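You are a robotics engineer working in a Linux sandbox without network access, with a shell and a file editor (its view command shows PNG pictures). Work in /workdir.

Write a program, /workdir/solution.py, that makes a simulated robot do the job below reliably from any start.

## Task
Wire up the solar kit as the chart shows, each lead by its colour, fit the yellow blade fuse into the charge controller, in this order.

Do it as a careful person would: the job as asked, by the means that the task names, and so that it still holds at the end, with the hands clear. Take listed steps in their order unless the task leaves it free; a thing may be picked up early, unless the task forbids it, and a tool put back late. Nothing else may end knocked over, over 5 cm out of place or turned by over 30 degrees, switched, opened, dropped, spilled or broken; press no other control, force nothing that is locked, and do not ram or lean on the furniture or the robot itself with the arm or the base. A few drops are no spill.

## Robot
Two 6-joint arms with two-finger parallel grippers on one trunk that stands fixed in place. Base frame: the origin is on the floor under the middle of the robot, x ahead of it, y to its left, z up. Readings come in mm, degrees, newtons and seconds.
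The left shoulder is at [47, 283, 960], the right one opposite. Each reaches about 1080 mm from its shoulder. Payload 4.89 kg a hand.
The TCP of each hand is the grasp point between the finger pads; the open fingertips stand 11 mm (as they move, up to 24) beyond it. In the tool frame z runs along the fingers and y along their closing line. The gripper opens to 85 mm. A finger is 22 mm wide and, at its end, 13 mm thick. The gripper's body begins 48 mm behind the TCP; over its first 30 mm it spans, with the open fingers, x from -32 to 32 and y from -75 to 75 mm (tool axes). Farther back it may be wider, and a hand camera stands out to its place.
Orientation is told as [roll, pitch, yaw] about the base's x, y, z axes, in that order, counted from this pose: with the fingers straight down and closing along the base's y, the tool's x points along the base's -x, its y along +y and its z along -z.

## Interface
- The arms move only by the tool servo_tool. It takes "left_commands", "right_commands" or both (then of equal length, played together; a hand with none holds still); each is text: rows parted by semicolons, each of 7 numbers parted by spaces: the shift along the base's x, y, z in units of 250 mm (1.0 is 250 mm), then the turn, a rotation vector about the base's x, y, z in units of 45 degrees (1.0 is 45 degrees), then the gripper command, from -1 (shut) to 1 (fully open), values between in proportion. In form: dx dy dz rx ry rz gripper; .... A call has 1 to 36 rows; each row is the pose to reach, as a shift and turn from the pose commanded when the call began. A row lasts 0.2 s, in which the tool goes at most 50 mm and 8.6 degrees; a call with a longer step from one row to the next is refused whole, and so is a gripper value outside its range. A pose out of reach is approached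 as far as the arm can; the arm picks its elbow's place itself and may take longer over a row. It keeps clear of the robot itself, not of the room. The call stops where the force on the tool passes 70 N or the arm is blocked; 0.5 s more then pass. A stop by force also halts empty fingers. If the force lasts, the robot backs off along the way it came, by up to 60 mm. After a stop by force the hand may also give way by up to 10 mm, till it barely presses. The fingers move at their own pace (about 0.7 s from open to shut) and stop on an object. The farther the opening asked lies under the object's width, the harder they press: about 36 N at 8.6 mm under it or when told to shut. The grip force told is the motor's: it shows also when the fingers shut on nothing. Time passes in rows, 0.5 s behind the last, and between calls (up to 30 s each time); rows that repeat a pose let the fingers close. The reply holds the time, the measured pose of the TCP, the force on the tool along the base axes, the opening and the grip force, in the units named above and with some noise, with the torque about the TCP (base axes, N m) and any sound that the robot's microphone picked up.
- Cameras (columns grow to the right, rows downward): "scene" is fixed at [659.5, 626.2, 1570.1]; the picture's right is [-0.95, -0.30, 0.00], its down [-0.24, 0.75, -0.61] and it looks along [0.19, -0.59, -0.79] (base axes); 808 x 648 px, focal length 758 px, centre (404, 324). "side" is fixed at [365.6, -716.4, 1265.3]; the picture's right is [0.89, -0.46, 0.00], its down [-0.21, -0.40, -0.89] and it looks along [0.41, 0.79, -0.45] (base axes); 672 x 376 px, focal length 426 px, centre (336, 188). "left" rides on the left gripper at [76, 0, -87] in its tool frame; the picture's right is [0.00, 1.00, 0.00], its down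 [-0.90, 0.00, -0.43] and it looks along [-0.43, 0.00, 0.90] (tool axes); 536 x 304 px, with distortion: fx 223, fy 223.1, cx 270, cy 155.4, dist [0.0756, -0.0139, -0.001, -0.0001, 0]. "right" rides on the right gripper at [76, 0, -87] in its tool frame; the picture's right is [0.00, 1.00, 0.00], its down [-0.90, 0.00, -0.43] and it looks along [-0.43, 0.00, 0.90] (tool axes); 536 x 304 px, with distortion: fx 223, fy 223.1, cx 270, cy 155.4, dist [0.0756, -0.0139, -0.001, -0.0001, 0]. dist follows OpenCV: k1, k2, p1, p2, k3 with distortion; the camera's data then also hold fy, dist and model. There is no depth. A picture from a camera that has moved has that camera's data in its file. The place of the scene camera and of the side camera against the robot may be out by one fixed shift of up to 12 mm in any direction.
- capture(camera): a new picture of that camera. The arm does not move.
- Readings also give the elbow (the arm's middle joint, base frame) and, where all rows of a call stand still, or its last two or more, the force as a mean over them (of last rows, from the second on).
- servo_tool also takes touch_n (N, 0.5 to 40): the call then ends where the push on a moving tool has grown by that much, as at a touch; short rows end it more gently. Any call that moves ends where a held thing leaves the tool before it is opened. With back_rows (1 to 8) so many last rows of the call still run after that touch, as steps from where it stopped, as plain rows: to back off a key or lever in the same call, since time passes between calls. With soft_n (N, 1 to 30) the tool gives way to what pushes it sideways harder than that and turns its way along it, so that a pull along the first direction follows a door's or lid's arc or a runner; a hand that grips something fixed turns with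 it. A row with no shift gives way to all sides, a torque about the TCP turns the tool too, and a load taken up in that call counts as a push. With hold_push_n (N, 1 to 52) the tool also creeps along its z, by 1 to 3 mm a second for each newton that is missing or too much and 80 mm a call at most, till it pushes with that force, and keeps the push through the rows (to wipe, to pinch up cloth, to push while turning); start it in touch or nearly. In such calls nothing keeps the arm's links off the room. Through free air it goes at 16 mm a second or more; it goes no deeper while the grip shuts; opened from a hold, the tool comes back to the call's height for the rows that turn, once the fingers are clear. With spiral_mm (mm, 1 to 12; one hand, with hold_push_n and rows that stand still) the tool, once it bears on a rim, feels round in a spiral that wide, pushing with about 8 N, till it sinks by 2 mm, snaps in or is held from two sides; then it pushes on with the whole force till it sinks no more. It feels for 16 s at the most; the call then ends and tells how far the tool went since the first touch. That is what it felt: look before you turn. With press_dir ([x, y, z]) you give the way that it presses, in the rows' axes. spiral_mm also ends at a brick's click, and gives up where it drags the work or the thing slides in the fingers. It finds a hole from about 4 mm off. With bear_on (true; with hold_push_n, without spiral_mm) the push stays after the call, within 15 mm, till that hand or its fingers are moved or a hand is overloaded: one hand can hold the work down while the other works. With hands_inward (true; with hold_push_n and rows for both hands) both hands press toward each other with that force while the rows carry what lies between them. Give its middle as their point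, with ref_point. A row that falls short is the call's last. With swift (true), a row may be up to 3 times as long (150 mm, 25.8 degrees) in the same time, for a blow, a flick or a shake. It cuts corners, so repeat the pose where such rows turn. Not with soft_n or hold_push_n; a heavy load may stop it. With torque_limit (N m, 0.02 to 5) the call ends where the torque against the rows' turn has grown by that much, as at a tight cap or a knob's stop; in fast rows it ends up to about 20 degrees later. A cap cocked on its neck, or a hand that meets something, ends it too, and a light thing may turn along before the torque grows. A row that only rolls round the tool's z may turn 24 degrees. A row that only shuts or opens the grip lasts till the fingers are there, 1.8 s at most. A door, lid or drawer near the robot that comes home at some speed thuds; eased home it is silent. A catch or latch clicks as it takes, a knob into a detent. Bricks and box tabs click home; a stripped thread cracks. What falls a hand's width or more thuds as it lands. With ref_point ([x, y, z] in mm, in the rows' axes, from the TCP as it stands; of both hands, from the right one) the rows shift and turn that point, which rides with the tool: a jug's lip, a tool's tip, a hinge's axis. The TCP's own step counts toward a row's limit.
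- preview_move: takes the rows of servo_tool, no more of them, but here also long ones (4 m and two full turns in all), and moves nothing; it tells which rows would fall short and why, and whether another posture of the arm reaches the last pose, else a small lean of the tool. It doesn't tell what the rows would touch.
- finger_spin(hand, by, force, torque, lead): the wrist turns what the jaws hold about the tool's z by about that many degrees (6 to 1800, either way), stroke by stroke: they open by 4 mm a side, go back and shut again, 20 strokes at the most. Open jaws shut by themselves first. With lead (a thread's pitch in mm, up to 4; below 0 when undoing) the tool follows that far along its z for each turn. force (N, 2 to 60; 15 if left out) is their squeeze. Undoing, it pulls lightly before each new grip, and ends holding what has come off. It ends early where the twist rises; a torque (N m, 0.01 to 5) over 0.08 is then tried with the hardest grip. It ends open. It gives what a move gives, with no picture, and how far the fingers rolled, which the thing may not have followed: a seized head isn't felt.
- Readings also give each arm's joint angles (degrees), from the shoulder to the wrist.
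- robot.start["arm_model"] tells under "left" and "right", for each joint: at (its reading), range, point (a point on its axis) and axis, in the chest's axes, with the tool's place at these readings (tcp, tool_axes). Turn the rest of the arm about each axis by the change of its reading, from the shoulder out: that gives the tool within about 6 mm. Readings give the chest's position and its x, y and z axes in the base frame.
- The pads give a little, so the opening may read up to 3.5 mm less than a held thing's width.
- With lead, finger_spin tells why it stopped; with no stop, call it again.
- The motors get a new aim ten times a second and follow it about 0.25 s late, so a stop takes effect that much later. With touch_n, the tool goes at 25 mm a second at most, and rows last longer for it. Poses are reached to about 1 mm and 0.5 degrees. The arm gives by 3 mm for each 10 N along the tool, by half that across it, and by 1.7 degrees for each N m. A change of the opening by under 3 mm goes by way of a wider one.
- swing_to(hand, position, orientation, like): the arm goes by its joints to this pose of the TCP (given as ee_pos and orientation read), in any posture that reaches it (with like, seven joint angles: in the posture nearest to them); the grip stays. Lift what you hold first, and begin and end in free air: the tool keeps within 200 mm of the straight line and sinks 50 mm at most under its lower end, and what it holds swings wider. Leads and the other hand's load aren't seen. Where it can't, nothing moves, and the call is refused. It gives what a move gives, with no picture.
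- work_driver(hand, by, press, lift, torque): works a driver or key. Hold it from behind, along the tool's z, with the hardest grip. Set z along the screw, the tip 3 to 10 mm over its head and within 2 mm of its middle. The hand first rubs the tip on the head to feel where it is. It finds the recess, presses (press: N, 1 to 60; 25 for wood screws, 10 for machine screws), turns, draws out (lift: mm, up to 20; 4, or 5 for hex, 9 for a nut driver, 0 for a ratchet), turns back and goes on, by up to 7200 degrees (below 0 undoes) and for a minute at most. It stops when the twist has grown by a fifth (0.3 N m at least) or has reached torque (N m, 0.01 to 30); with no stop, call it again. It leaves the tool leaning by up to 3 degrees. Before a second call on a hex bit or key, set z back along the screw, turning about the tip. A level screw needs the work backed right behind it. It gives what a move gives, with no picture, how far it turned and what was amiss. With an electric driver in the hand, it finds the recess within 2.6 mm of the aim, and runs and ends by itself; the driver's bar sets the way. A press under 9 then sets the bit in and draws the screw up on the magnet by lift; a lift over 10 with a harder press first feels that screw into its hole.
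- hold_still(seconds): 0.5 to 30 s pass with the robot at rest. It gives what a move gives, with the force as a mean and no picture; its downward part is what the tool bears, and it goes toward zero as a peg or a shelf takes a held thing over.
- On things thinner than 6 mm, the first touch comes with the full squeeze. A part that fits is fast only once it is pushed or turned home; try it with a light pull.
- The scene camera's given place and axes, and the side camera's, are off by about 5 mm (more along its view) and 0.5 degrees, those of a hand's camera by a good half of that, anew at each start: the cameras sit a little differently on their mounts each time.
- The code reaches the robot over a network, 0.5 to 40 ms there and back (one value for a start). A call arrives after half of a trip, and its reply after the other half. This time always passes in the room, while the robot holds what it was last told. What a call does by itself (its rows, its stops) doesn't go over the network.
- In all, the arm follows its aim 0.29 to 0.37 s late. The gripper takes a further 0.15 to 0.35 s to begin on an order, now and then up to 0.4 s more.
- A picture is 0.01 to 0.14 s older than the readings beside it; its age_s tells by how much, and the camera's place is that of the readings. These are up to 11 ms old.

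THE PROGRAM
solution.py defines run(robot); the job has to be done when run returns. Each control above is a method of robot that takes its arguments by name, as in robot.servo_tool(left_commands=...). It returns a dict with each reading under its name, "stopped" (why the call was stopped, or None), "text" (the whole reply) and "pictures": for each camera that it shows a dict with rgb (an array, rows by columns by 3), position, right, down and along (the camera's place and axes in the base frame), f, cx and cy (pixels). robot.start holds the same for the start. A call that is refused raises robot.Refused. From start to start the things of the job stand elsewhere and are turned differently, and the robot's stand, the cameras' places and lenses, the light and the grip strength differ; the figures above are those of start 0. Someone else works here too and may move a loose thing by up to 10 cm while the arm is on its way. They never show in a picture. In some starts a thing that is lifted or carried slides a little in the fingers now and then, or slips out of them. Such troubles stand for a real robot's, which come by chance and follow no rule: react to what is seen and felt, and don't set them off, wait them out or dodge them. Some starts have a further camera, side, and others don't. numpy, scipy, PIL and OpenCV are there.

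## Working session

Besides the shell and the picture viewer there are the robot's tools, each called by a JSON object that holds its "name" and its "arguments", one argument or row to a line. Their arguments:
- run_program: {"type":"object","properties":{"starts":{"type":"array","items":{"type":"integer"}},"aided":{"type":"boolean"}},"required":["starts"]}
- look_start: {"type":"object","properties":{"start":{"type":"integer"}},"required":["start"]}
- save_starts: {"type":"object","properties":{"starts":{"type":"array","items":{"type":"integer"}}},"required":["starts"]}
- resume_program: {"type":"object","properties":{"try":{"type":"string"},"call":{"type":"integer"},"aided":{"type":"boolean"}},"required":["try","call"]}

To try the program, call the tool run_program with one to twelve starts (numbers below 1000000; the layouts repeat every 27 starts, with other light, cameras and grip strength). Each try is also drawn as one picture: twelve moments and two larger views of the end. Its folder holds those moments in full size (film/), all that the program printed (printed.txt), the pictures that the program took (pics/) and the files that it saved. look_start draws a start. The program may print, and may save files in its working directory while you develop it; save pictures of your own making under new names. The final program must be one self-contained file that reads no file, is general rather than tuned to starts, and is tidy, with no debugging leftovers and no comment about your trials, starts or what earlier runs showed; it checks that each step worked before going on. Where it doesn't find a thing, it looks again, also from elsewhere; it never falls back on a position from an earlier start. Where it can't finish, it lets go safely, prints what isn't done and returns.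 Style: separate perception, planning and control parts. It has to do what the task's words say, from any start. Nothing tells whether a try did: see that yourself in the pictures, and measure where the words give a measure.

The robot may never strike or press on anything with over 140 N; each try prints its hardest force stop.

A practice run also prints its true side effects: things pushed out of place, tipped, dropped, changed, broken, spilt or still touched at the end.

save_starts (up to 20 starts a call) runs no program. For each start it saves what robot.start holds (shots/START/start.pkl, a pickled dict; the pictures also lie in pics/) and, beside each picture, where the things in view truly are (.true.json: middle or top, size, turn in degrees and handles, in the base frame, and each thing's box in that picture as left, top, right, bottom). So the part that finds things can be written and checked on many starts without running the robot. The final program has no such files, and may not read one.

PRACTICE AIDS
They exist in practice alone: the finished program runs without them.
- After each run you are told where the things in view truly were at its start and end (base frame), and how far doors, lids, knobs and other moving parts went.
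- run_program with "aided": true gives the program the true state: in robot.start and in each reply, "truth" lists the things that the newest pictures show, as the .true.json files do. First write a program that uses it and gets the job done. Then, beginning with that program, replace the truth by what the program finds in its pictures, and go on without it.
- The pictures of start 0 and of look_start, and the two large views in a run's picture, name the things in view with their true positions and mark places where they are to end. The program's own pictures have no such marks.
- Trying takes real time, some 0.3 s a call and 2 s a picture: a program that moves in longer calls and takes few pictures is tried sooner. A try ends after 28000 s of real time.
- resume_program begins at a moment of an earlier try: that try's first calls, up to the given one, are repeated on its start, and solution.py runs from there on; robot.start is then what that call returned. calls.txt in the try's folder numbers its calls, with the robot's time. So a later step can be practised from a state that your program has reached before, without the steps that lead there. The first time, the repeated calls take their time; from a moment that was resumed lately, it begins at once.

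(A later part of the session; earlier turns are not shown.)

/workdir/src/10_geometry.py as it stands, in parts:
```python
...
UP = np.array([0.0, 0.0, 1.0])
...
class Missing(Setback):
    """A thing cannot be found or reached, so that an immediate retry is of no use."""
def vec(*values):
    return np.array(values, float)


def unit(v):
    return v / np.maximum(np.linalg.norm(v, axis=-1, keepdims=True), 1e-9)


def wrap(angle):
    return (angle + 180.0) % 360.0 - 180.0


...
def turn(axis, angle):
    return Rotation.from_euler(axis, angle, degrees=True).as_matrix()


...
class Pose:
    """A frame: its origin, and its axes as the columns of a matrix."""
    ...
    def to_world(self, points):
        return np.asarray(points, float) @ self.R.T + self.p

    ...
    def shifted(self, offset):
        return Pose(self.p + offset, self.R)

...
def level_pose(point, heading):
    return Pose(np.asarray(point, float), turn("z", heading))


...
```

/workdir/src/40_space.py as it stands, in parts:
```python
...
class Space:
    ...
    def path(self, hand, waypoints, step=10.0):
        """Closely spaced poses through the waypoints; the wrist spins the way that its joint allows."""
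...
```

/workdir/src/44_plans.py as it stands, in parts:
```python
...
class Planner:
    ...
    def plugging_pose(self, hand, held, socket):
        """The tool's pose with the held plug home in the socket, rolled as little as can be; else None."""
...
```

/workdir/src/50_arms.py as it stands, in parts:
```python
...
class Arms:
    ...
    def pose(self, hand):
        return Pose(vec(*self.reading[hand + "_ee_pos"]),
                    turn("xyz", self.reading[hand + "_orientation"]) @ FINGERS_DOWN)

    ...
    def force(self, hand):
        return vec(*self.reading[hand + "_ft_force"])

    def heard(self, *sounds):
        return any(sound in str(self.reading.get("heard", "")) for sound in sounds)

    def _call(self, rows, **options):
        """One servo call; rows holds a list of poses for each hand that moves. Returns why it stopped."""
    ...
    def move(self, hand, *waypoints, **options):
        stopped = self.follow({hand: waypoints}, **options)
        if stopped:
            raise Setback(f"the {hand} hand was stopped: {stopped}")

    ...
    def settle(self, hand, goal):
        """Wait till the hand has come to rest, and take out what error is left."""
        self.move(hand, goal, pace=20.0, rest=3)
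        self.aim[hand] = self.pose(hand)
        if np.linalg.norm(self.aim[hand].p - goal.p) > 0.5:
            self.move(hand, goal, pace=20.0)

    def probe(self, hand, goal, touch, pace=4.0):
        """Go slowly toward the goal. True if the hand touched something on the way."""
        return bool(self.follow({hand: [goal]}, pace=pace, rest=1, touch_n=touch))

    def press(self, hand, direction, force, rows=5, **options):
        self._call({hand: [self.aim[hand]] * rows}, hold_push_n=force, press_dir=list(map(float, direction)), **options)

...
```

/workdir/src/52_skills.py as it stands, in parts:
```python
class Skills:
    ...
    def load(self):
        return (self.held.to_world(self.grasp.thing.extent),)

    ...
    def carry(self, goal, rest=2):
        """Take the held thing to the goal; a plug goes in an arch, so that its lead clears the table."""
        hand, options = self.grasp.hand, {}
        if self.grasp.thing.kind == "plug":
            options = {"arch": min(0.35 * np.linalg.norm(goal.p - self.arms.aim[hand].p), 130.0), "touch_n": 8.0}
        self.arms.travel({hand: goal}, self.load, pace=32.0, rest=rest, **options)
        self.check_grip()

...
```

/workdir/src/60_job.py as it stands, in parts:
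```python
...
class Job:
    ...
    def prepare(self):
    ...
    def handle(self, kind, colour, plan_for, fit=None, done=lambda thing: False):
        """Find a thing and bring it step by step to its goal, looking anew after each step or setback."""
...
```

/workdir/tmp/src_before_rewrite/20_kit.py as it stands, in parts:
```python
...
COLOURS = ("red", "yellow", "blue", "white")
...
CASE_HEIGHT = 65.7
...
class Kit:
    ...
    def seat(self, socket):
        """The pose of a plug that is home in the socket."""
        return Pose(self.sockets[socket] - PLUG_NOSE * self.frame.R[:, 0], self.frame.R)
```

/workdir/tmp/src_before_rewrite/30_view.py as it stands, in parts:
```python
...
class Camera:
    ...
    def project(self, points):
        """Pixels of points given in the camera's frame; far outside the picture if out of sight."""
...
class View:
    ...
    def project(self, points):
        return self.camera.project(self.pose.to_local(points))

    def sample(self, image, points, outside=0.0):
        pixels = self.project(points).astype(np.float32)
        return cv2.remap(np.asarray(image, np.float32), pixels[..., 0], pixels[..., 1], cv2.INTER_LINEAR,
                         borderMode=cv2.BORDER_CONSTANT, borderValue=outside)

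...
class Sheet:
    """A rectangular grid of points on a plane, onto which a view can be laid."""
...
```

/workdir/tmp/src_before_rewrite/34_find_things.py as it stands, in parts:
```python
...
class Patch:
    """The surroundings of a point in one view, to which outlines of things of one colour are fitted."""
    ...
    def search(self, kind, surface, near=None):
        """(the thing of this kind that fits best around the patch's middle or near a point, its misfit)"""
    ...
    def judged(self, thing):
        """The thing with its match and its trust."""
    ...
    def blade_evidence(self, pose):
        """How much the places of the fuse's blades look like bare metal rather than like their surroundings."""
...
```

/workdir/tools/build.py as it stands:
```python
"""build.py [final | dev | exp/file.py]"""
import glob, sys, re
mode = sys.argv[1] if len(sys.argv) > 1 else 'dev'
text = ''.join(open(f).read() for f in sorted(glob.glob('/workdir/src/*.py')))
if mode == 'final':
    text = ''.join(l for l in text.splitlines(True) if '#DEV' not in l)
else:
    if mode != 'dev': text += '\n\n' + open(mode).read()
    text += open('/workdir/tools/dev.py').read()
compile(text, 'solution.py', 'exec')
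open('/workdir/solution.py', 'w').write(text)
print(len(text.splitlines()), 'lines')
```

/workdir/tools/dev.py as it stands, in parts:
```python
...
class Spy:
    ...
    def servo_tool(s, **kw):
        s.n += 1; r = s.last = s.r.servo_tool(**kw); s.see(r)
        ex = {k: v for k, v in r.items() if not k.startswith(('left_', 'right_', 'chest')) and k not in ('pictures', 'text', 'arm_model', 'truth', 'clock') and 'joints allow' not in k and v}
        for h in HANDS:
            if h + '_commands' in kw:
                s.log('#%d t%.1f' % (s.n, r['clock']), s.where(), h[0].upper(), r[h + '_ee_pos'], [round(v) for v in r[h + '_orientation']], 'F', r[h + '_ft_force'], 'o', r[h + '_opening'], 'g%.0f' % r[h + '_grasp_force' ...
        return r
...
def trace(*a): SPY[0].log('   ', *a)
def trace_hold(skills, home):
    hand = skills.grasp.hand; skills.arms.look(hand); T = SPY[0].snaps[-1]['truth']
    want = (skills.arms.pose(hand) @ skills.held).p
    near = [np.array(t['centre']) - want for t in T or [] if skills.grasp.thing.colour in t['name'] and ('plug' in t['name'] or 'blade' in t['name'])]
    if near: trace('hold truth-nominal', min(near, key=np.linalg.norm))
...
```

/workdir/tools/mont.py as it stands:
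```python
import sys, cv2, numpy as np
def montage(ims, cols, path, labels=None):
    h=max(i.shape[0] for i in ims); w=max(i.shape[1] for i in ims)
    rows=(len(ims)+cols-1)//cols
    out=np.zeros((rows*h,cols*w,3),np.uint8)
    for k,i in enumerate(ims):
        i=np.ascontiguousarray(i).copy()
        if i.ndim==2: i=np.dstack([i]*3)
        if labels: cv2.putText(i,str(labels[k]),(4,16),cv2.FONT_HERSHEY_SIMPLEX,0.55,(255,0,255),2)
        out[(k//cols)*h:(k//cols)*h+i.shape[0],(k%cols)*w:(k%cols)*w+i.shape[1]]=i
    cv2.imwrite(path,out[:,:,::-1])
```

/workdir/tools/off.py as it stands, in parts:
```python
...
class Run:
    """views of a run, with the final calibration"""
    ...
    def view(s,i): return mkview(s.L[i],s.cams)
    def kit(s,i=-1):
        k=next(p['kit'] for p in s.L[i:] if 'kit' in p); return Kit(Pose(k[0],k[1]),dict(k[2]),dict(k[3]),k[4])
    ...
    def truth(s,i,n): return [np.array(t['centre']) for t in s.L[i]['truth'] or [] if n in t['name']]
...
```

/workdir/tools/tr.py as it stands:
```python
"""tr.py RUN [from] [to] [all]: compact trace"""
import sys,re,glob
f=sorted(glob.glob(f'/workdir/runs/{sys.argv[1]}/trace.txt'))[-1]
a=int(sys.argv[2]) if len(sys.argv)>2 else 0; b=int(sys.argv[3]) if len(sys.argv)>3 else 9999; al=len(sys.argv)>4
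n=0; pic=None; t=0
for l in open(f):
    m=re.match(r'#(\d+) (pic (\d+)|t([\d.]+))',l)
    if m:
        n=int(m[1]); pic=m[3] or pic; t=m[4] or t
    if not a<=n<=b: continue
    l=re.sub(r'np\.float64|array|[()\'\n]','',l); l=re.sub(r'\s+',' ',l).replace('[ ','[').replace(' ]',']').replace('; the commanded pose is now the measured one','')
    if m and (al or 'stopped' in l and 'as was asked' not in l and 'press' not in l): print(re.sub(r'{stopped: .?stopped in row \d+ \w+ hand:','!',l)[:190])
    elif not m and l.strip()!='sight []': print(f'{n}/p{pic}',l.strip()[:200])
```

```bash
cd /workdir && python3 tools/tr.py 009_start15 60 | cut -c1-190
```

```text
64/p25 sight [yellow fuse, [908.9, 57.1, 810.2], 141, 0.89, 1.06]
64/p25 order [panel, lamp, fan, battery]
67/p26 sight [yellow plug, [657.3, -93. , 747.], 91, 0.89, 1.26, yellow plug, [613.2, -93.6, 747.], 91, 0.89, 1.4]
67/p26 plan yellow plug [613.2 -93.6 747.] fit, plug, 0, left, 0, 0, 25, 0, -2, 14, 1.5, None
70/p27 refit [0. 0. 0.] m0.82 t1.00
76/p28 trapped 0.00 own 0.87
81/p29 hold truth-nominal [-0.1 -0.1 -0.4]
82/p29 touch at [-7.6 -0.7 -0.4]
83/p29 spiral to [1.1 -0.8 1.1] snap
87/p30 sight [yellow plug, [683.1, -84.8, 747.], -61, 0.89, 1.24]
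87/p30 plan yellow plug [683.1 -84.8 747.] fit, plug, 0, right, 0, 0, 25, 0, -2, 14, 1.5, None
89/p31 refit [0. 0. 0.] m0.89 t1.01
95/p32 trapped 0.00 own 0.92
100/p33 hold truth-nominal [0.9 -0.1 -0.6]
101/p33 touch at [-8.5 -0.5 -0.5]
102/p33 spiral to [1.3 -1.1 1.6] snap
107/p34 sight [white plug, [670.1, 120. , 747.], -58, 0.87, 1.25, white plug, [647.8, 107.7, 747.], -49, 0.86, 1.34]
107/p34 plan white plug [647.8 107.7 747.] carry, plug, 19, left, 90, 0, 25, 0, -1, 12, 7.6, [629.7, 82.7, 747.], -1
109/p35 refit [0. 0. 0.] m0.89 t1.03
115/p36 trapped 0.00 own 0.57
123/p37 sight [white plug, [627.9, 76.1, 747.], -8, 0.87, 1.38, white plug, [667.5, 118.8, 747.], -44, 0.85, 1.25]
123/p37 plan white plug [627.9 76.1 747.] fit, plug, 0, left, 0, 0, 25, 0, -2, 14, 1.5, None
125/p38 refit [0. 0. 0.] m0.80 t1.02
131/p39 trapped 0.00 own 0.10
136/p40 hold truth-nominal [1.6 -0.1 0.6]
137/p40 touch at [-9.3 -0.7 -0.4]
138/p40 spiral to [0.3 -0.6 1.8] snap
142/p41 sight [white plug, [677.3, 121.9, 747.], 77, 0.86, 1.29]
142/p41 plan white plug [677.3 121.9 747.] fit, plug, 0, left, 0, 0, 25, 0, -2, 14, 1.5, None
144/p42 refit [0. 0. 0.] m0.83 t1.01
150/p43 trapped 0.01 own 0.26
155/p44 hold truth-nominal [0.1 -0.1 0.]
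156/p44 touch at [-7.7 -0.6 -0.6]
157/p44 spiral to [2.6 -1. 1.3] snap
161/p45 sight [blue plug, [766.2, 43.7, 747.], -58, 0.89, 1.36, blue plug, [803.5, 67.1, 747.], -58, 0.88, 1.22]
161/p45 plan blue plug [766.2 43.7 747.] fit, plug, 6, right, 0, 0, 25, 0, -2, 14, 4.6, None
164/p46 refit [0. 0. 0.] m0.85 t0.90
#169 t462.1 _carry_out>lift>move R [754.0, 63.9, 796.2] [0, -25, -58] F [-0.2, -0.2, -0.2] o 0.0 g22 ! the held thing left the tool, stopped in row 5 right hand: the held thing left the tool
169/p46 SETBACK the right hand was stopped: stopped in row 5 right hand: the held thing left the tool
174/p47 sight [blue plug, [758.3, 37.7, 747.], -69, 0.9, 1.37, blue plug, [803.5, 66.9, 747.], -58, 0.87, 1.22]
174/p47 plan blue plug [758.3 37.7 747.] fit, plug, 6, right, 0, 0, 25, 0, -2, 14, 4.6, None
177/p48 refit [0. 0. 0.] m0.87 t0.99
182/p49 trapped 0.00 own 0.89
187/p50 hold truth-nominal [5.2 -0.1 1.3]
188/p50 touch at [-12.9 0.2 0.7]
189/p50 spiral to [-2.2 -0.1 -0.7] snap
193/p51 sight [blue plug, [816.1, 71.5, 747.], 27, 0.87, 1.28]
193/p51 plan blue plug [816.1 71.5 747.] fit, plug, 0, left, 0, 0, 25, 0, -2, 14, 1.5, None
195/p52 refit [0. 0. 0.] m0.85 t1.00
201/p53 trapped 0.00 own 0.92
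206/p54 hold truth-nominal [0.6 0. -0.3]
207/p54 touch at [-8. -0.3 -0.5]
208/p54 spiral to [1.2 -1.3 1.2] snap
213/p55 sight [red plug, [769.1, -145.7, 747.], 81, 0.89, 1.4, red plug, [812.5, -152.6, 747.], 82, 0.88, 1.25]
213/p55 plan red plug [769.1 -145.7 747.] fit, plug, 0, right, 0, 0, 25, 0, -2, 14, 1.5, None
215/p56 refit [0. 0. 0.] m0.88 t1.01
221/p57 trapped 0.00 own 0.97
226/p58 hold truth-nominal [0.3 -0.4 0.1]
227/p58 touch at [-8.4 -0.9 -0.8]
228/p58 spiral to [1.7 -0.5 1.4] snap
232/p59 sight [red plug, [858.3, -128.4, 747.], -1, 0.88, 0.97]
232/p59 plan red plug [858.3 -128.4 747.] fit, plug, 0, right, 0, 0, 25, 0, -2, 14, 1.5, None
234/p60 refit [0. 0. 0.] m0.87 t1.02
240/p61 trapped 0.00 own 0.88
245/p62 hold truth-nominal [-0.7 0.5 -0.1]
246/p62 touch at [-6. -0.9 -0.2]
247/p62 spiral to [2.4 0.3 1.7] snap
251/p63 sight [fuse rest, [714.8, -46.1, 748.], 161, 0.95, 1.12]
251/p63 rest off by 54 4
251/p63 plan fuse rest [714.8 -46.1 748.] slide, rest, 0, right, 0, 0, 10, 0, 0, 14, 6.5, [684.6, -0.8, 748.], 158
253/p64 refit [0. 0. 0.] m0.81 t1.28
262/p65 sight [fuse rest, [684.7, -1.3, 748.], 157, 0.96, 1.33]
262/p65 rest off by 1 -0
277/p72 sight [yellow fuse, [908.4, 57.1, 810.2], 141, 0.88, 1.04]
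277/p72 plan yellow fuse [908.4 57.1 810.2] carry, fuse, 20, right, 270, 0, 25, 0, -1, 12, 5.6, [909.2, -57.8, 810.2], 40
280/p73 refit [0. 0. 0.] m0.87 t0.92
283/p73 touch short 2.8
284/p73 SETBACK the fingers met something above the yellow fuse
287/p74 sight [yellow fuse, [931.6, 36.5, 810.2], 142, 0.87, 0.9]
287/p74 plan yellow fuse [931.6 36.5 810.2] carry, fuse, 23, right, 270, 0, 25, 0, -1, 12, 5.6, [909.2, -57.8, 810.2], 40
290/p75 refit [0. 0. 0.] m0.84 t0.68
295/p76 trapped 0.00 own 0.59
302/p77 sight [yellow fuse, [910.9, -58.3, 810.2], -132, 0.87, 1.03]
302/p77 plan yellow fuse [910.9 -58.3 810.2] carry, fuse, 19, right, 90, 0, 25, 0, -1, 12, 5.6, [909.6, 58.2, 810.2], -40
304/p78 refit [0. 0. 0.] m0.85 t0.99
310/p79 trapped 0.00 own 0.48
319/p80 sight [yellow fuse, [910.5, 57.3, 810.2], 132, 0.88, 1.03]
319/p80 plan yellow fuse [910.5 57.3 810.2] carry, fuse, 40, left, 180, 0, 15, 0, 0, 14, 1.2, [804.6, 57.7, 744.5], 32
321/p81 refit [0. 0. 0.] m0.86 t1.08
327/p82 trapped 0.00 own 0.49
335/p83 sight [yellow fuse, [806.6, 58.5, 744.5], -152, 0.93, 1.31]
335/p83 plan yellow fuse [806.6 58.5 744.5] carry, fuse, 35, left, 180, 0, 30, 0, 0, 14, 1.2, [804.8, 133.5, 744.5], -97
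337/p84 refit [0. 0. 0.] m0.79 t0.91
343/p85 trapped 0.00 own 0.38
350/p86 sight [yellow fuse, [805.1, 132.8, 744.5], -98, 0.91, 1.33]
350/p86 plan yellow fuse [805.1 132.8 744.5] carry, fuse, 17, left, 0, -15, 15, 0, 0, 14, 1.2, [909.6, 58.2, 810.2], 40
352/p87 refit [0. 0. 0.] m0.82 t1.25
358/p87 SETBACK the fingers shut to 33.2 mm on the yellow fuse
360/p88 sight [yellow fuse, [805.6, 133. , 744.5], -98, 0.91, 1.33]
360/p88 plan yellow fuse [805.6 133. 744.5] carry, fuse, 18, left, 180, -15, -15, 0, 0, 14, 1.2, [909.6, 58.2, 810.2], 40
362/p89 refit [0. 0. 0.] m0.91 t1.60
367/p89 SETBACK the fingers shut to 33.0 mm on the yellow fuse
369/p90 sight [yellow fuse, [805.6, 132.8, 744.5], -99, 0.91, 1.33]
369/p90 plan yellow fuse [805.6 132.8 744.5] carry, fuse, 19, left, 90, 0, 25, 0, -1, 12, 5.6, [909.6, 58.2, 810.2], -40
371/p91 refit [0. 0. 0.] m0.89 t1.03
377/p92 trapped 0.00 own 0.42
```

```bash
cd /workdir && python3 tools/tr.py 009_start15 40 64 | cut -c1-190; cat > tmp/crop.py <<'E'
"""crop.py RUN/i/name ... : crops around true things (size=mm)"""
exec(open('tools/off.py').read())
o=dict(x.split('=') for x in sys.argv[1:] if '=' in x); R={}; ims=[]; lab=[]
for a in [x for x in sys.argv[1:] if '=' not in x]:
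    name,I,what=a.split('/')
    r=R.setdefault(name,None) or Run(name); R[name]=r
    for i in map(int,I.split(',')):
        v=r.view(i)
        if what[0].isdigit(): c=vec(*map(float,what.split(',')))
        else: c=min(r.truth(i,what),key=lambda t:np.linalg.norm(t-v.tool.p))
        size=float(o.get('size',90)); along=unit(c-v.pose.p); ac=unit(np.cross(v.pose.R[:,1],along))
        sh=Sheet(c,-ac,-np.cross(along,ac),(size,size),size/int(o.get('px',260)))
        ims.append(np.dstack([cv2.remap(v.rgb[...,k],*np.moveaxis(v.project(sh.points).astype('f4'),-1,0),cv2.INTER_CUBIC) for k in range(3)])); lab.append('%s/%d'%(name[9:],i))
montage(ims,int(o.get('c',4)),'tmp/a.png',lab)
E
python3 tmp/crop.py "009_start15/22,25,72,74,77,80,83,86/blade"
```

```text
41/p19 chart {battery: red, panel: yellow, fan: blue, lamp: white}
45/p21 sight [red plug, [811.3, -157.1, 747.], 82, 0.84, 0.11]
45/p21 sight [yellow fuse, [843.5, -40.9, 744.5], -86, 0.84, 0.45, yellow plug, [656.5, -104.3, 747.], -88, 0.78, 0.1]
45/p21 sight [blue plug, [766.1, 42.9, 747.], -58, 0.85, 0.65, blue plug, [803.4, 66.3, 747.], -58, 0.85, 0.64]
45/p21 sight [white plug, [669.4, 119. , 747.], -57, 0.82, 0.89, white plug, [631.8, 95.2, 747.], -59, 0.81, 0.85]
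45/p21 sight [fuse rest, [682.7, 0.6, 748.], -21, 0.92, 0.65]
45/p21 sight [red plug, [769.4, -146.4, 747.], 81, 0.84, 0.81]
45/p21 sight [yellow plug, [657.7, -93.5, 747.], 91, 0.88, 0.85, yellow plug, [613.8, -94.2, 747.], 91, 0.87, 0.85, yellow fuse, [846. , -37.4, 744.5], -81, 0.87, 0.17]
45/p21 sight [blue plug, [766.9, 43.9, 747.], -58, 0.83, 0.51, blue plug, [804.2, 67.8, 747.], -56, 0.84, 0.45]
45/p21 sight [fuse rest, [684.6, -0.8, 748.], 158, 0.93, 0.65]
47/p22 sight [yellow fuse, [844.4, -38.3, 744.5], -86, 0.91, 1.32]
47/p22 plan yellow fuse [844.4 -38.3 744.5] carry, fuse, 19, right, 90, 0, 25, 0, -1, 12, 5.6, [909.6, 58.2, 810.2], -40
49/p23 refit [0. 0. 0.] m0.91 t1.03
55/p24 trapped 0.00 own 0.36
64/p25 sight [yellow fuse, [908.9, 57.1, 810.2], 141, 0.89, 1.06]
64/p25 order [panel, lamp, fan, battery]
```

View /workdir/tmp/a.png

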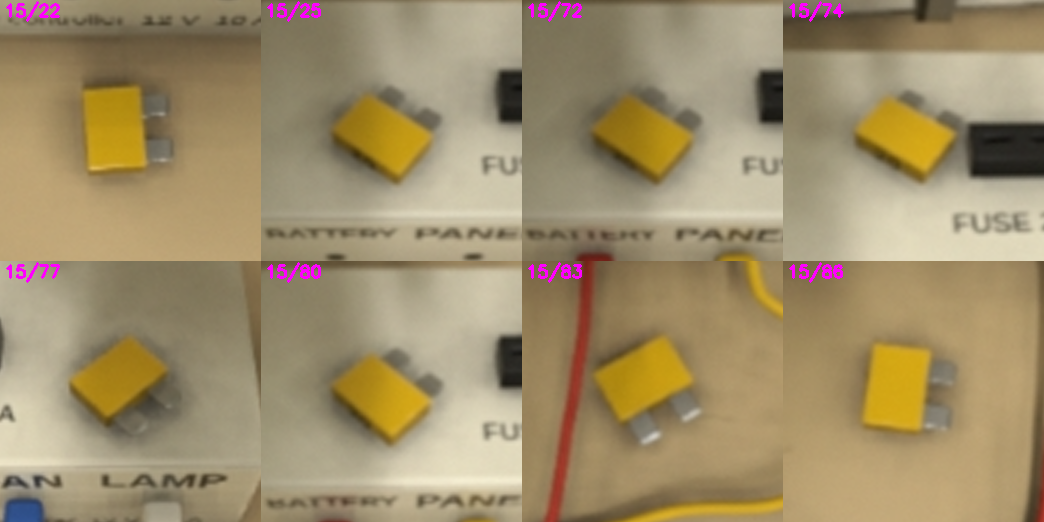

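```bash
cd /workdir && cat > tmp/bl.py <<'E'
exec(open('tools/off.py').read())
import os
def data():
    D=[]
    for d in sorted(glob.glob('runs/00[789]_*')):
        r=Run(os.path.basename(d))
        for i,p in enumerate(r.L):
            if 'kit' not in p or not ('find>view' in p['name'] or 'stock' in p['name'] or 'closer' in p['name']): continue
            T=[t for t in p['truth'] or [] if 'blade' in t['name']]
            if not T: continue
            t=T[0]; c=np.array(t['centre'])
            if not (c[2]<750 or 806<c[2]<813): continue
            v=r.view(i); kit=r.kit(i); u=v.project(c)
            if not (25<u[0]<510 and 25<u[1]<280) or v.fingers[int(u[1]),int(u[0])] or np.linalg.norm(c-v.pose.p)>340: continue
            pa=Patch(v,kit,'yellow',c); f,_=pa.search('fuse',kit.table+(CASE_HEIGHT if c[2]>800 else 0)); f=pa.judged(f)
            if f.match<0.7 or f.trust<0.5: continue
            k=[k for k in t if 'turn' in k or 'yaw' in k][0]
            h=f.pose.heading if abs(wrap(f.pose.heading-t[k]-90))<90 else f.pose.heading+180
            ims=[]
            for hh in (h,h+180):
                P=level_pose(f.pose.p,hh); sh=Sheet(P.to_world((16,0,0)),P.R[:,1],P.R[:,0],(44,14),0.5)
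                ims.append(np.dstack([v.sample(x,sh.points) for x in (v.bright,v.warm,v.cool,np.max([v.layers[c] for c in COLOURS[:3]],0),v.fingers)]))
            D.append((os.path.basename(d),i,c[2]>800,f.trust,ims,pa.blade_evidence(level_pose(f.pose.p,h))-pa.blade_evidence(level_pose(f.pose.p,h+180))))
    return D
D=data(); pickle.dump(D,open('tmp/bl.pkl','wb')); print(len(D),sum(d[2] for d in D),'old wrong',[(d[0],d[1]) for d in D if d[5]<0])
E
python3 tmp/bl.py
```

```text
80 60 old wrong [('007_start15', 24), ('007_start15', 25), ('007_start15', 28), ('007_start17', 24), ('007_start17', 28), ('008_start13', 101), ('008_start15', 25), ('008_start15', 28), ('008_start17', 24), ('008_start17', 26), ('008_start17', 55), ('008_start17', 85), ('008_start17', 86), ('008_start17', 100), ('008_start17', 105), ('008_start17', 106), ('008_start17', 122), ('008_start17', 123), ('008_start17', 139), ('008_start17', 140), ('008_start17', 179), ('008_start17', 181), ('008_start17', 195), ('008_start5', 30), ('008_start5', 110), ('008_start5', 122), ('008_start5', 124), ('008_start5', 126), ('009_start15', 45), ('009_start15', 47), ('009_start15', 51), ('009_start15', 74), ('009_start9', 72), ('009_start9', 99)]
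```

```bash
cd /workdir && python3 tools/tr.py 009_start11 100 | grep -v "hold truth\|touch at\|refit \[0. 0. 0.\] m0.[789]\|trapped 0.0" | cut -c1-170 | head -120
```

```text
101/p33 spiral to [0. -0.5 0.9] snap
106/p34 sight [white plug, [638.1, 156. , 747.1], -83, 0.87, 1.39, white plug, [679.7, 163.5, 747.1], -79, 0.86, 1.25]
106/p34 plan white plug [638.1 156. 747.1] fit, plug, 0, left, 0, 0, 25, 0, -2, 14, 1.5, None
121/p37 spiral to [1.8 1.5 0.6] snap
125/p38 sight [white plug, [700.4, 160.6, 747.1], 25, 0.86, 1.27]
125/p38 plan white plug [700.4 160.6 747.1] fit, plug, 0, left, 0, 0, 25, 0, -2, 14, 1.5, None
127/p39 refit [0. 0. 0.] m0.53 t1.02
127/p39 SETBACK the white plug is no longer where it was
129/p40 sight [white plug, [700.5, 160.3, 747.1], 26, 0.86, 1.32]
129/p40 plan white plug [700.5 160.3 747.1] fit, plug, 14, left, 0, 0, 25, 0, -2, 14, 1.5, None
131/p41 refit [0. 0. 0.] m0.62 t1.01
144/p43 spiral to [1.7 -0.7 2.2] snap
148/p44 sight [blue plug, [799.7, 168. , 747.1], -75, 0.89, 1.38, blue plug, [842.1, 179.9, 747.1], -74, 0.88, 1.23]
148/p44 plan blue plug [799.7 168. 747.1] carry, plug, 13, left, 0, 0, 15, 0, 0, 14, 1.5, [804.4, 143. , 747.1], 0
164/p47 sight [blue plug, [807.5, 143.5, 747.1], -33, 0.89, 1.36, blue plug, [842.8, 179.8, 747.1], -76, 0.88, 1.23]
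164/p47 plan blue plug [807.5 143.5 747.1] fit, plug, 0, right, 0, 0, 25, 0, -2, 14, 1.5, None
180/p50 spiral to [0.4 -0.4 1.2] snap
184/p51 sight [blue plug, [836.9, 166.1, 747.1], 59, 0.87, 1.15]
184/p51 plan blue plug [836.9 166.1 747.1] fit, plug, 0, left, 0, 0, 25, 0, -2, 14, 1.5, None
186/p52 refit [0. 0. 0.] m0.65 t0.99
199/p54 spiral to [-3.4 -1.7 0.8] None
200/p54 press to [-1.7 -1.7 1.] None
207/p56 spiral to [0.2 2.1 5.3] None
208/p56 press to [0.7 1.6 5.9] None
211/p57 SETBACK the blue plug would not go into its socket
218/p58 sight [blue plug, [789.4, 25. , 747.1], 29, 0.87, 1.32]
218/p58 plan blue plug [789.4 25. 747.1] fit, plug, 0, left, 0, 0, 25, 0, -2, 14, 1.5, None
233/p61 spiral to [0.7 -0.6 1.3] snap
238/p62 sight [red plug, [763.8, -66.7, 747.1], 71, 0.88, 1.3, red plug, [723.3, -51.7, 747.1], 75, 0.75, 0.67]
238/p62 plan red plug [763.8 -66.7 747.1] fit, plug, 2, left, 0, 0, 15, 0, -2, 14, 1.5, None
254/p65 spiral to [0.6 0.1 0.9] snap
259/p66 sight [red plug, [711.9, -43. , 747.1], 106, 0.81, 0.95]
259/p66 plan red plug [711.9 -43. 747.1] carry, plug, 17, right, 0, 0, 15, 0, 12, 14, 1.5, [754.2, -93. , 747.1], 6
264/p67 touch short 11.9
265/p67 SETBACK the fingers met something above the red plug
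267/p68 sight [red plug, [707.6, -44.6, 747.1], 110, 0.8, 0.95]
267/p68 plan red plug [707.6 -44.6 747.1] carry, plug, 22, right, 180, 0, 15, 0, -12, 14, 1.5, [754.2, -94.7, 747.1], 55
283/p71 sight [red plug, [700.2, -49.7, 747.1], 88, 0.89, 1.3]
283/p71 plan red plug [700.2 -49.7 747.1] carry, plug, 17, right, 180, 0, 15, 0, 0, 14, 1.5, [729.3, 25.3, 747.1], 0
300/p74 sight [red plug, [727.9, 14.9, 747.1], -16, 0.81, 1.37]
300/p74 plan red plug [727.9 14.9 747.1] fit, plug, 7, left, 0, 0, 25, 0, -2, 14, 4.6, None
309/p75 SETBACK the fingers shut to 19.5 mm on the red plug
311/p76 sight [red plug, [726.7, 14.5, 747.1], -17, 0.82, 1.33]
311/p76 plan red plug [726.7 14.5 747.1] carry, plug, 19, left, 90, 0, 25, 0, -1, 12, 7.6, [754.3, 39.5, 747.1], 0
313/p77 refit [0. 0. 0.] m0.58 t1.03
327/p79 sight [red plug, [747.5, 32.8, 747.1], -37, 0.81, 1.35]
327/p79 plan red plug [747.5 32.8 747.1] fit, plug, 10, left, 0, 0, 25, 0, -2, 14, 4.6, None
335/p80 SETBACK the fingers shut to 19.6 mm on the red plug
337/p81 sight [red plug, [747.9, 33.1, 747.1], -38, 0.82, 1.33]
337/p81 plan red plug [747.9 33.1 747.1] carry, plug, 19, left, 90, 0, 25, 0, -1, 12, 7.6, [779.3, 58.1, 747.1], 0
353/p84 sight [red plug, [759.4, 34.6, 747.1], -51, 0.79, 1.37]
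353/p84 plan red plug [759.4 34.6 747.1] carry, plug, 19, left, 90, 0, 25, 0, -1, 12, 7.6, [704.4, 109.7, 747.1], 0
369/p87 sight [fuse rest, [663.2, 39.1, 748.1], 173, 0.93, 1.16]
369/p87 rest off by 2 -2
379/p92 SETBACK not seated controller, fan
399/p101 sight [blue plug, [870.7, 1.5, 747.1], 0, 0.82, 0.18]
404/p103 sight [blue plug, [870.6, 39.7, 747.1], -179, 0.9, 0.17]
416/p108 SETBACK no blue plug was found
418/p109 sight [red plug, [706.2, 94.3, 747.1], -26, 0.79, 1.32]
418/p109 plan red plug [706.2 94.3 747.1] fit, plug, 10, left, 0, 0, 25, 0, -2, 14, 4.6, None
426/p110 SETBACK the fingers shut to 19.8 mm on the red plug
428/p111 sight [red plug, [706.3, 93.8, 747.1], -27, 0.81, 1.34]
428/p111 plan red plug [706.3 93.8 747.1] carry, plug, 19, left, 90, 0, 25, 0, -1, 12, 7.6, [629.4, 118.9, 747.1], 0
444/p114 sight [red plug, [638.9, 119.6, 747.1], -8, 0.8, 1.29]
444/p114 plan red plug [638.9 119.6 747.1] fit, plug, 9, left, 0, 0, 25, 0, -2, 14, 4.6, None
451/p115 SETBACK the fingers shut to 19.5 mm on the red plug
453/p116 sight [red plug, [639.1, 119.6, 747.1], -8, 0.79, 1.33]
453/p116 plan red plug [639.1 119.6 747.1] carry, plug, 19, left, 90, 0, 25, 0, -1, 12, 7.6, [679.4, 144.6, 747.1], 0
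469/p119 sight [red plug, [678.4, 134. , 747.1], -41, 0.82, 1.33]
469/p119 plan red plug [678.4 134. 747.1] fit, plug, 9, left, 0, 0, 25, 0, -2, 14, 4.6, None
477/p120 SETBACK the fingers shut to 18.9 mm on the red plug
479/p121 sight [red plug, [678.1, 133. , 747.1], -42, 0.83, 1.32]
479/p121 plan red plug [678.1 133. 747.1] carry, plug, 19, left, 90, 0, 25, 0, -1, 12, 7.6, [629.4, 108. , 747.1], -1
495/p124 sight [red plug, [635.1, 112.7, 747.1], -3, 0.8, 1.31]
495/p124 plan red plug [635.1 112.7 747.1] fit, plug, 8, left, 0, 0, 25, 0, -2, 14, 4.6, None
503/p125 SETBACK the fingers shut to 19.3 mm on the red plug
505/p126 sight [red plug, [635.3, 112.4, 747.1], -4, 0.8, 1.34]
505/p126 plan red plug [635.3 112.4 747.1] fit, plug, 8, left, 0, 0, 25, 0, -2, 14, 4.6, None
513/p127 SETBACK the fingers shut to 19.7 mm on the red plug
515/p128 sight [fuse rest, [662.4, 36.7, 748.1], -8, 0.92, 1.15]
515/p128 rest off by 4 -3
530/p135 sight [blue plug, [877. , 20.5, 747.1], 0, 0.82, 0.19]
532/p136 sight [blue plug, [874.6, 24.5, 747.1], 1, 0.84, 0.41]
532/p136 plan blue plug [874.6 24.5 747.1] fit, plug, 11, left, 0, 0, 35, 0, -7, 14, 1.5, None
534/p137 refit [0. 0. 0.] m0.00 t0.03
537/p137 touch short 1.9
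541/p138 trapped 0.30 own 0.08
544/p138 SETBACK another lead was caught with the blue plug
546/p139 sight [blue plug, [847.8, 30.5, 747.1], 7, 0.89, 1.33]
546/p139 plan blue plug [847.8 30.5 747.1] fit, plug, 0, left, 0, 0, 25, 0, -2, 14, 1.5, None
554/p141 trapped 0.27 own 0.44
557/p141 SETBACK another lead was caught with the blue plug
559/p142 sight [blue plug, [846.2, 31.8, 747.1], 11, 0.88, 1.19]
559/p142 plan blue plug [846.2 31.8 747.1] fit, plug, 14, left, 0, 0, 25, 0, -2, 14, 1.5, None
567/p144 trapped 0.28 own 0.43
570/p144 SETBACK another lead was caught with the blue plug
572/p145 sight [blue plug, [844.7, 29.7, 747.1], 14, 0.87, 1.17]
572/p145 plan blue plug [844.7 29.7 747.1] carry, plug, 17, left, 180, 0, -15, 0, 0, 14, 1.5, [804.2, -70.2, 747.1], 0
588/p148 sight [blue plug, [817.2, -67.4, 747.1], -42, 0.85, 1.26]
588/p148 plan blue plug [817.2 -67.4 747.1] fit, plug, 1, right, 0, 0, 25, 0, -2, 14, 1.5, None
590/p149 refit [0. 0. 0.] m0.62 t1.00
603/p151 spiral to [-1.8 0.4 4.] None
604/p151 press to [-1. 0.5 4.4] None
611/p153 spiral to [-3.5 0. 2.1] None
612/p153 press to [-2.3 0.3 2.6] None
615/p154 SETBACK the blue plug would not go into its socket
622/p155 sight [blue plug, [789. , 14.1, 747.1], 29, 0.87, 1.28]
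622/p155 plan blue plug [789. 14.1 747.1] fit, plug, 6, left, 0, 0, 25, 0, -2, 14, 4.6, None
625/p156 refit [0. 0. 0.] m0.69 t1.00
638/p158 spiral to [0.9 0.7 6.6] None
639/p158 press to [1.8 0.4 7.1] None
646/p160 spiral to [1.5 -0.4 6.2] None
647/p160 press to [2.5 -0.6 6.6] None
650/p161 SETBACK the blue plug would not go into its socket
658/p162 sight [blue plug, [788.6, 20.6, 747.1], 24, 0.89, 1.28]
658/p162 plan blue plug [788.6 20.6 747.1] fit, plug, 19, left, 0, 0, 25, 0, -2, 14, 4.6, None
660/p163 refit [0. 0. 0.] m0.68 t1.02
673/p165 spiral to [-1.2 -0.6 0.3] None
674/p165 press to [-0.6 -0.9 0.9] None
681/p167 spiral to [-1.6 -2.2 0.2] None
```

```bash
cd /workdir && python3 tmp/crop.py "009_start11/66,68,71,74,76,79,109,126/red barrel" "009_start11/51,52,53,54,55,57,58,61/blue barrel" size=110 && python3 tools/tr.py 009_start11 184 235 | cut -c1-150
```

```text
184/p51 sight [blue plug, [836.9, 166.1, 747.1], 59, 0.87, 1.15]
184/p51 plan blue plug [836.9 166.1 747.1] fit, plug, 0, left, 0, 0, 25, 0, -2, 14, 1.5, None
186/p52 refit [0. 0. 0.] m0.65 t0.99
192/p53 trapped 0.00 own 0.85
197/p54 hold truth-nominal [0.1 0.3 2.5]
198/p54 touch at [-5.8 -0.1 0.9]
199/p54 spiral to [-3.4 -1.7 0.8] None
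200/p54 press to [-1.7 -1.7 1.] None
205/p56 hold truth-nominal [0.4 0.5 2.9]
206/p56 touch at [-8. -0.2 0.6]
207/p56 spiral to [0.2 2.1 5.3] None
208/p56 press to [0.7 1.6 5.9] None
211/p57 SETBACK the blue plug would not go into its socket
218/p58 sight [blue plug, [789.4, 25. , 747.1], 29, 0.87, 1.32]
218/p58 plan blue plug [789.4 25. 747.1] fit, plug, 0, left, 0, 0, 25, 0, -2, 14, 1.5, None
220/p59 refit [0. 0. 0.] m0.85 t1.06
226/p60 trapped 0.00 own 0.94
231/p61 hold truth-nominal [1.3 0.5 -0.6]
232/p61 touch at [-8.1 0.7 -0.5]
233/p61 spiral to [0.7 -0.6 1.3] snap
```

View /workdir/tmp/a.png

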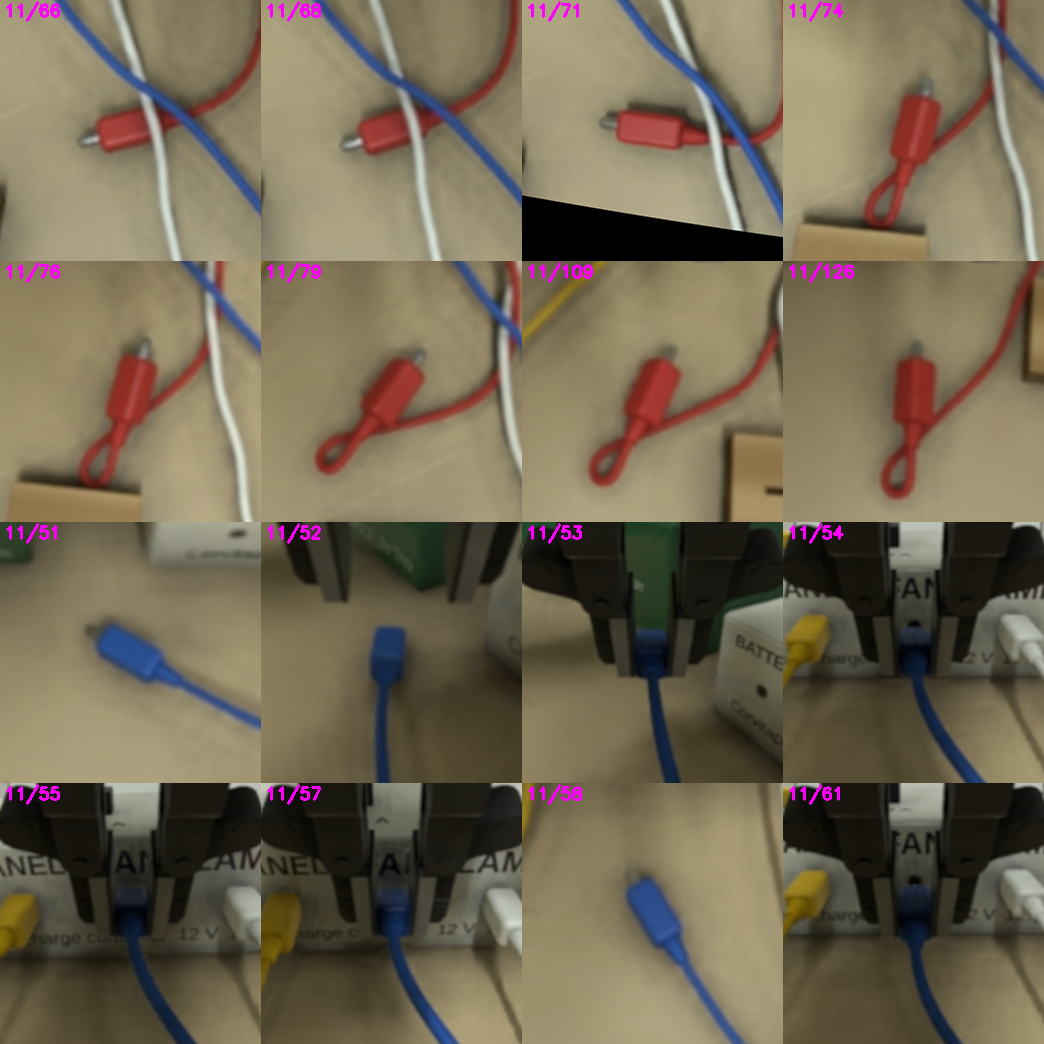

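```bash
cd /workdir && sed -n 195,202p runs/009_start11/calls.txt | cut -c1-200; python3 tools/tr.py 009_start11 195 208 all | cut -c1-250; cat > exp/wig.py <<'E'
def run(robot):
    st = dict(pickle.load(open('/workdir/shots/11/start.pkl','rb'))) if False else None
    class S:  # minimal space
        pass
    r = robot.r
    def rows(L): return '; '.join(' '.join('%.5f' % v for v in row) for row in L)
    def show(tag, q): print(tag, q['left_ee_pos'], q['left_orientation'], q['left_ft_force'], q['left_moment'], q['left_opening'], q['left_grasp_force'], q.get('heard'), (q['stopped'] or '')[:60])
    show('start', r.start)
    p = np.array(r.start['left_ee_pos']); ref = list(map(float, np.array([880, 25, 775.5]) - p))
    for seq in ([-2,-4,-6,-8,-10,-12], [4,8,12,14,16,18,20,22,24]):
        q = r.servo_tool(left_commands=rows([(0,0,0,0,a/45,0,-1) for a in seq + seq[-1:]]), hold_push_n=15, press_dir=[1,0,0], ref_point=ref)
        show('wiggle', q)
        ref = list(map(float, np.array([880, 25, 775.5]) - np.array(q['left_ee_pos'])))
        if q.get('heard'): break
E
python3 tools/build.py exp/wig.py
```

```text
195 526.6 s servo_tool
196 527.8 s servo_tool
197 527.9 s capture
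198 530.4 s servo_tool
199 547.7 s servo_tool
200 550.0 s servo_tool
201 550.0 s capture
202 551.9 s servo_tool
#195 t526.6 _carry_out>plug_in>_insert>settle>move L [834.3, 22.6, 799.7] [0, -25, 0] F [0.3, 1.0, -0.2] o 14.0 g38 
#196 t527.8 _carry_out>plug_in>_insert>settle>move L [833.7, 24.8, 799.8] [0, -25, 0] F [-0.3, 0.0, 0.4] o 14.0 g38 
#197 pic 54 left _carry_out>plug_in>_insert>trace_hold
197/p54 hold truth-nominal [0.1 0.3 2.5]
#198 t530.4 _carry_out>plug_in>_insert>probe L [846.7, 24.4, 799.8] [0, -25, 0] F [1.6, -1.0, -0.7] o 14.0 g37 ! the force on the tool changed by as much as was asked; the commanded pose now
198/p54 touch at [-5.8 -0.1 0.9]
#199 t547.7 _carry_out>plug_in>_insert>press L [849.1, 22.8, 799.7] [3, -24, 0] F [-7.7, 11.0, 0.6] o 14.0 g38 {the left tool went since the first touch: [2.0, -1.4, 0.0]}
199/p54 spiral to [-3.4 -1.7 0.8] None
#200 t550.0 _carry_out>plug_in>_insert>press L [850.8, 22.8, 799.9] [3, -24, -1] F [-20.9, 12.7, 1.0] o 14.0 g38 
200/p54 press to [-1.7 -1.7 1.] None
#201 pic 55 left _carry_out>plug_in>_insert
#202 t551.9 _carry_out>plug_in>_insert>move L [839.5, 19.1, 800.5] [2, -25, -1] F [-0.6, 0.1, -0.4] o 14.0 g38 
#203 t553.6 _carry_out>plug_in>_insert>settle>move L [839.5, 20.4, 799.6] [-1, -26, 0] F [0.0, -0.3, -0.4] o 14.0 g38 
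#204 t555.1 _carry_out>plug_in>_insert>settle>move L [833.4, 24.4, 798.4] [0, -25, 0] F [0.6, -0.1, 0.6] o 14.0 g38 
#205 pic 56 left _carry_out>plug_in>_insert>trace_hold
205/p56 hold truth-nominal [0.4 0.5 2.9]
#206 t557.4 _carry_out>plug_in>_insert>probe L [844.5, 24.3, 799.5] [0, -25, 0] F [-0.1, 1.4, 2.5] o 14.0 g38 ! the force on the tool changed by as much as was asked; the commanded pose now 
206/p56 touch at [-8. -0.2 0.6]
#207 t568.1 _carry_out>plug_in>_insert>press L [852.7, 26.6, 804.2] [-1, -17, -3] F [-1.6, 0.2, -0.3] o 14.0 g38 ! it sank and bears again, or is held from two sides, the left tool went sinc
207/p56 spiral to [0.2 2.1 5.3] None
#208 t570.4 _carry_out>plug_in>_insert>press L [853.2, 26.1, 804.8] [0, -16, -3] F [-22.5, 3.2, 3.9] o 14.0 g38 
208/p56 press to [0.7 1.6 5.9] None
2100 lines
```

{"name": "resume_program", "arguments": {
  "try": "009_start11",
  "call": 198
}}

```text
start 11: the program ran to its end; ended at 577 s after 2 calls; force stops 0; side effects: none; picture: runs/010_start11/film.png
truly, at the start (base frame, mm): yellow kit lead middle [610.0, -265.0, 743.0]; yellow barrel plug middle [656.0, -110.0, 747.0], turned 15.0 degrees; yellow barrel plug middle [696.0, -128.0, 747.0], turned 12.0 degrees; red kit lead middle [740.0, -215.0, 743.0]; red barrel plug middle [723.0, -51.0, 747.0], turned 105.0 degrees; red barrel plug middle [764.0, -65.0, 747.0], turned 49.0 degrees; white kit lead middle [626.0, 317.0, 743.0]; white barrel plug middle [637.0, 155.0, 747.0], turned 109.0 degrees; white barrel plug middle [680.0, 164.0, 747.0], turned 96.0 degrees; blue kit lead middle [777.0, 328.0, 743.0]; blue barrel plug middle [800.0, 168.0, 747.0], turned 123.0 degrees; blue barrel plug middle [843.0, 180.0,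 747.0], turned 103.0 degrees; yellow blade fuse middle [732.0, 33.0, 744.0], turned -68.0 degrees; charge controller middle [941.0, 50.0, 779.0], turned -90.0 degrees; fuse rest middle [661.0, 41.0, 748.0], turned -95.0 degrees
truly, at the end (base frame, mm): yellow kit lead middle [743.0, 189.0, 749.0]; yellow barrel plug middle [866.0, 434.0, 776.0], turned -162.0 degrees; yellow barrel plug middle [697.0, -95.0, 747.0], turned 14.0 degrees; red kit lead middle [741.0, -216.0, 743.0]; red barrel plug middle [723.0, -50.0, 747.0], turned 143.0 degrees; red barrel plug middle [764.0, -65.0, 747.0], turned 49.0 degrees; white kit lead middle [666.0, -38.0, 748.0]; white barrel plug middle [866.0, -170.0, 775.0], turned 85.0 degrees; white barrel plug middle [709.0, 173.0, 747.0], turned -166.0 degrees; blue kit lead middle [778.0, 327.0, 743.0]; blue barrel plug middle [804.0, 166.0, 747.0], turned -150.0 degrees; blue barrel plug middle [843.0, 180.0, 747.0], turned 117.0 degrees; yellow blade fuse middle [944.0, 101.0, 810.0], turned -49.0 degrees; charge controller middle [941.0, 50.0, 779.0], turned -90.0 degrees; fuse rest middle [669.0, 42.0, 748.0], turned -86.0 degrees; wiring chart middle [1134.0, -25.0, 873.0], turned -95.0 degrees
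start [858.8, 28.2, 821.8] [-0.3, -28.3, -1.0] [0.1, 0.1, 0.4] [-0.01, -0.01, 0.01] 0.1 31.0 None stopped in row 12 (left hand): the force on the tool changed
wiggle [860.2, 28.3, 820.5] [-0.3, -40.5, -1.0] [-14.2, 2.1, 8.6] [0.09, 0.02, 0.09] 0.1 30.5 None 
wiggle [870.3, 27.8, 827.9] [-0.7, -16.5, -0.6] [-11.6, 1.2, 16.2] [0.07, 0.07, 0.04] 0.1 30.5 None 
real 3 s, sim 572 s, 0 pics
```

```bash
cd /workdir && cat > exp/wig.py <<'E'
def run(robot):
    job = Job(robot); job.prepare(); arms = job.arms; sk = job.skills; socket = ("controller", "panel"); inward = job.kit.frame.R[:, 0]
    def experiment():
        hand = sk.grasp.hand; home0 = job.planner.plugging_pose(hand, sk.held, socket); mouth = job.kit.sockets[socket]
        sk.carry(home0.shifted(45 * UP - 45 * inward), rest=0)
        def about(pose, a, pivot):
            R = turn("y", a); return Pose(pivot + R @ (pose.p - pivot), R @ pose.R)
        def show(tag, home):
            p = arms.pose(hand); print(' ', tag, (p @ sk.held).p - job.kit.seat(socket).p, 'pitch %.0f' % arms.reading[hand + '_orientation'][1], 'F', arms.force(hand), arms.reading.get('heard') or '', 't%.0f' % arms.reading['clock'], file=SPY[0].f)
        for e, dy, dz in ((0, 0, 0), (0, 1.5, 0), (0, 0, 2.5), (0, -3, -1), (6, 0, 0), (10, 0, 0), (15, 0, 0), (22, 0, 0), (-8, 0, 0), (-14, 0, 0)):
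            home = about(home0, e, mouth + 9.5 * inward).shifted(vec(0, dy, dz)); ready = home.shifted(-17 * inward)
            trace('TRIAL', e, dy, dz)
            arms.move(hand, ready, pace=10.0); arms.settle(hand, ready); trace_hold(sk, home)
            arms.probe(hand, home.shifted(6 * inward), 14.0, pace=2.5); show('push', home)
            if not arms.heard('snap') and (arms.pose(hand).p - home.p) @ inward > -5:
                for angles in ((-3, -6, -9, -12, -15), (5, 10, 15, 18, 21, 24, 27)):
                    start = arms.aim[hand]; pivot = mouth
                    arms._call({hand: [about(start, a, pivot) for a in angles]}, hold_push_n=14.0, press_dir=[1, 0, 0]); show('wiggle', home)
                    if arms.heard('snap'): break
            elif not arms.heard('snap'):
                arms.press(hand, inward, 18.0, spiral_mm=5.0, ref_point=list(map(float, mouth - arms.pose(hand).p))); show('spiral', home)
            for k in range(3):
                arms.move(hand, arms.aim[hand].shifted(-3 * inward), pace=3.0, rest=2); show('pull', home)
            arms.move(hand, arms.aim[hand].shifted(-15 * inward), pace=5.0)
        raise Missing('end')
    job.bench.fuse_on_table = True
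    job.handle("plug", "yellow", functools.partial(job.planner.for_plug, socket=socket), experiment)
E
python3 tools/build.py exp/wig.py
```

```text
2113 lines
```

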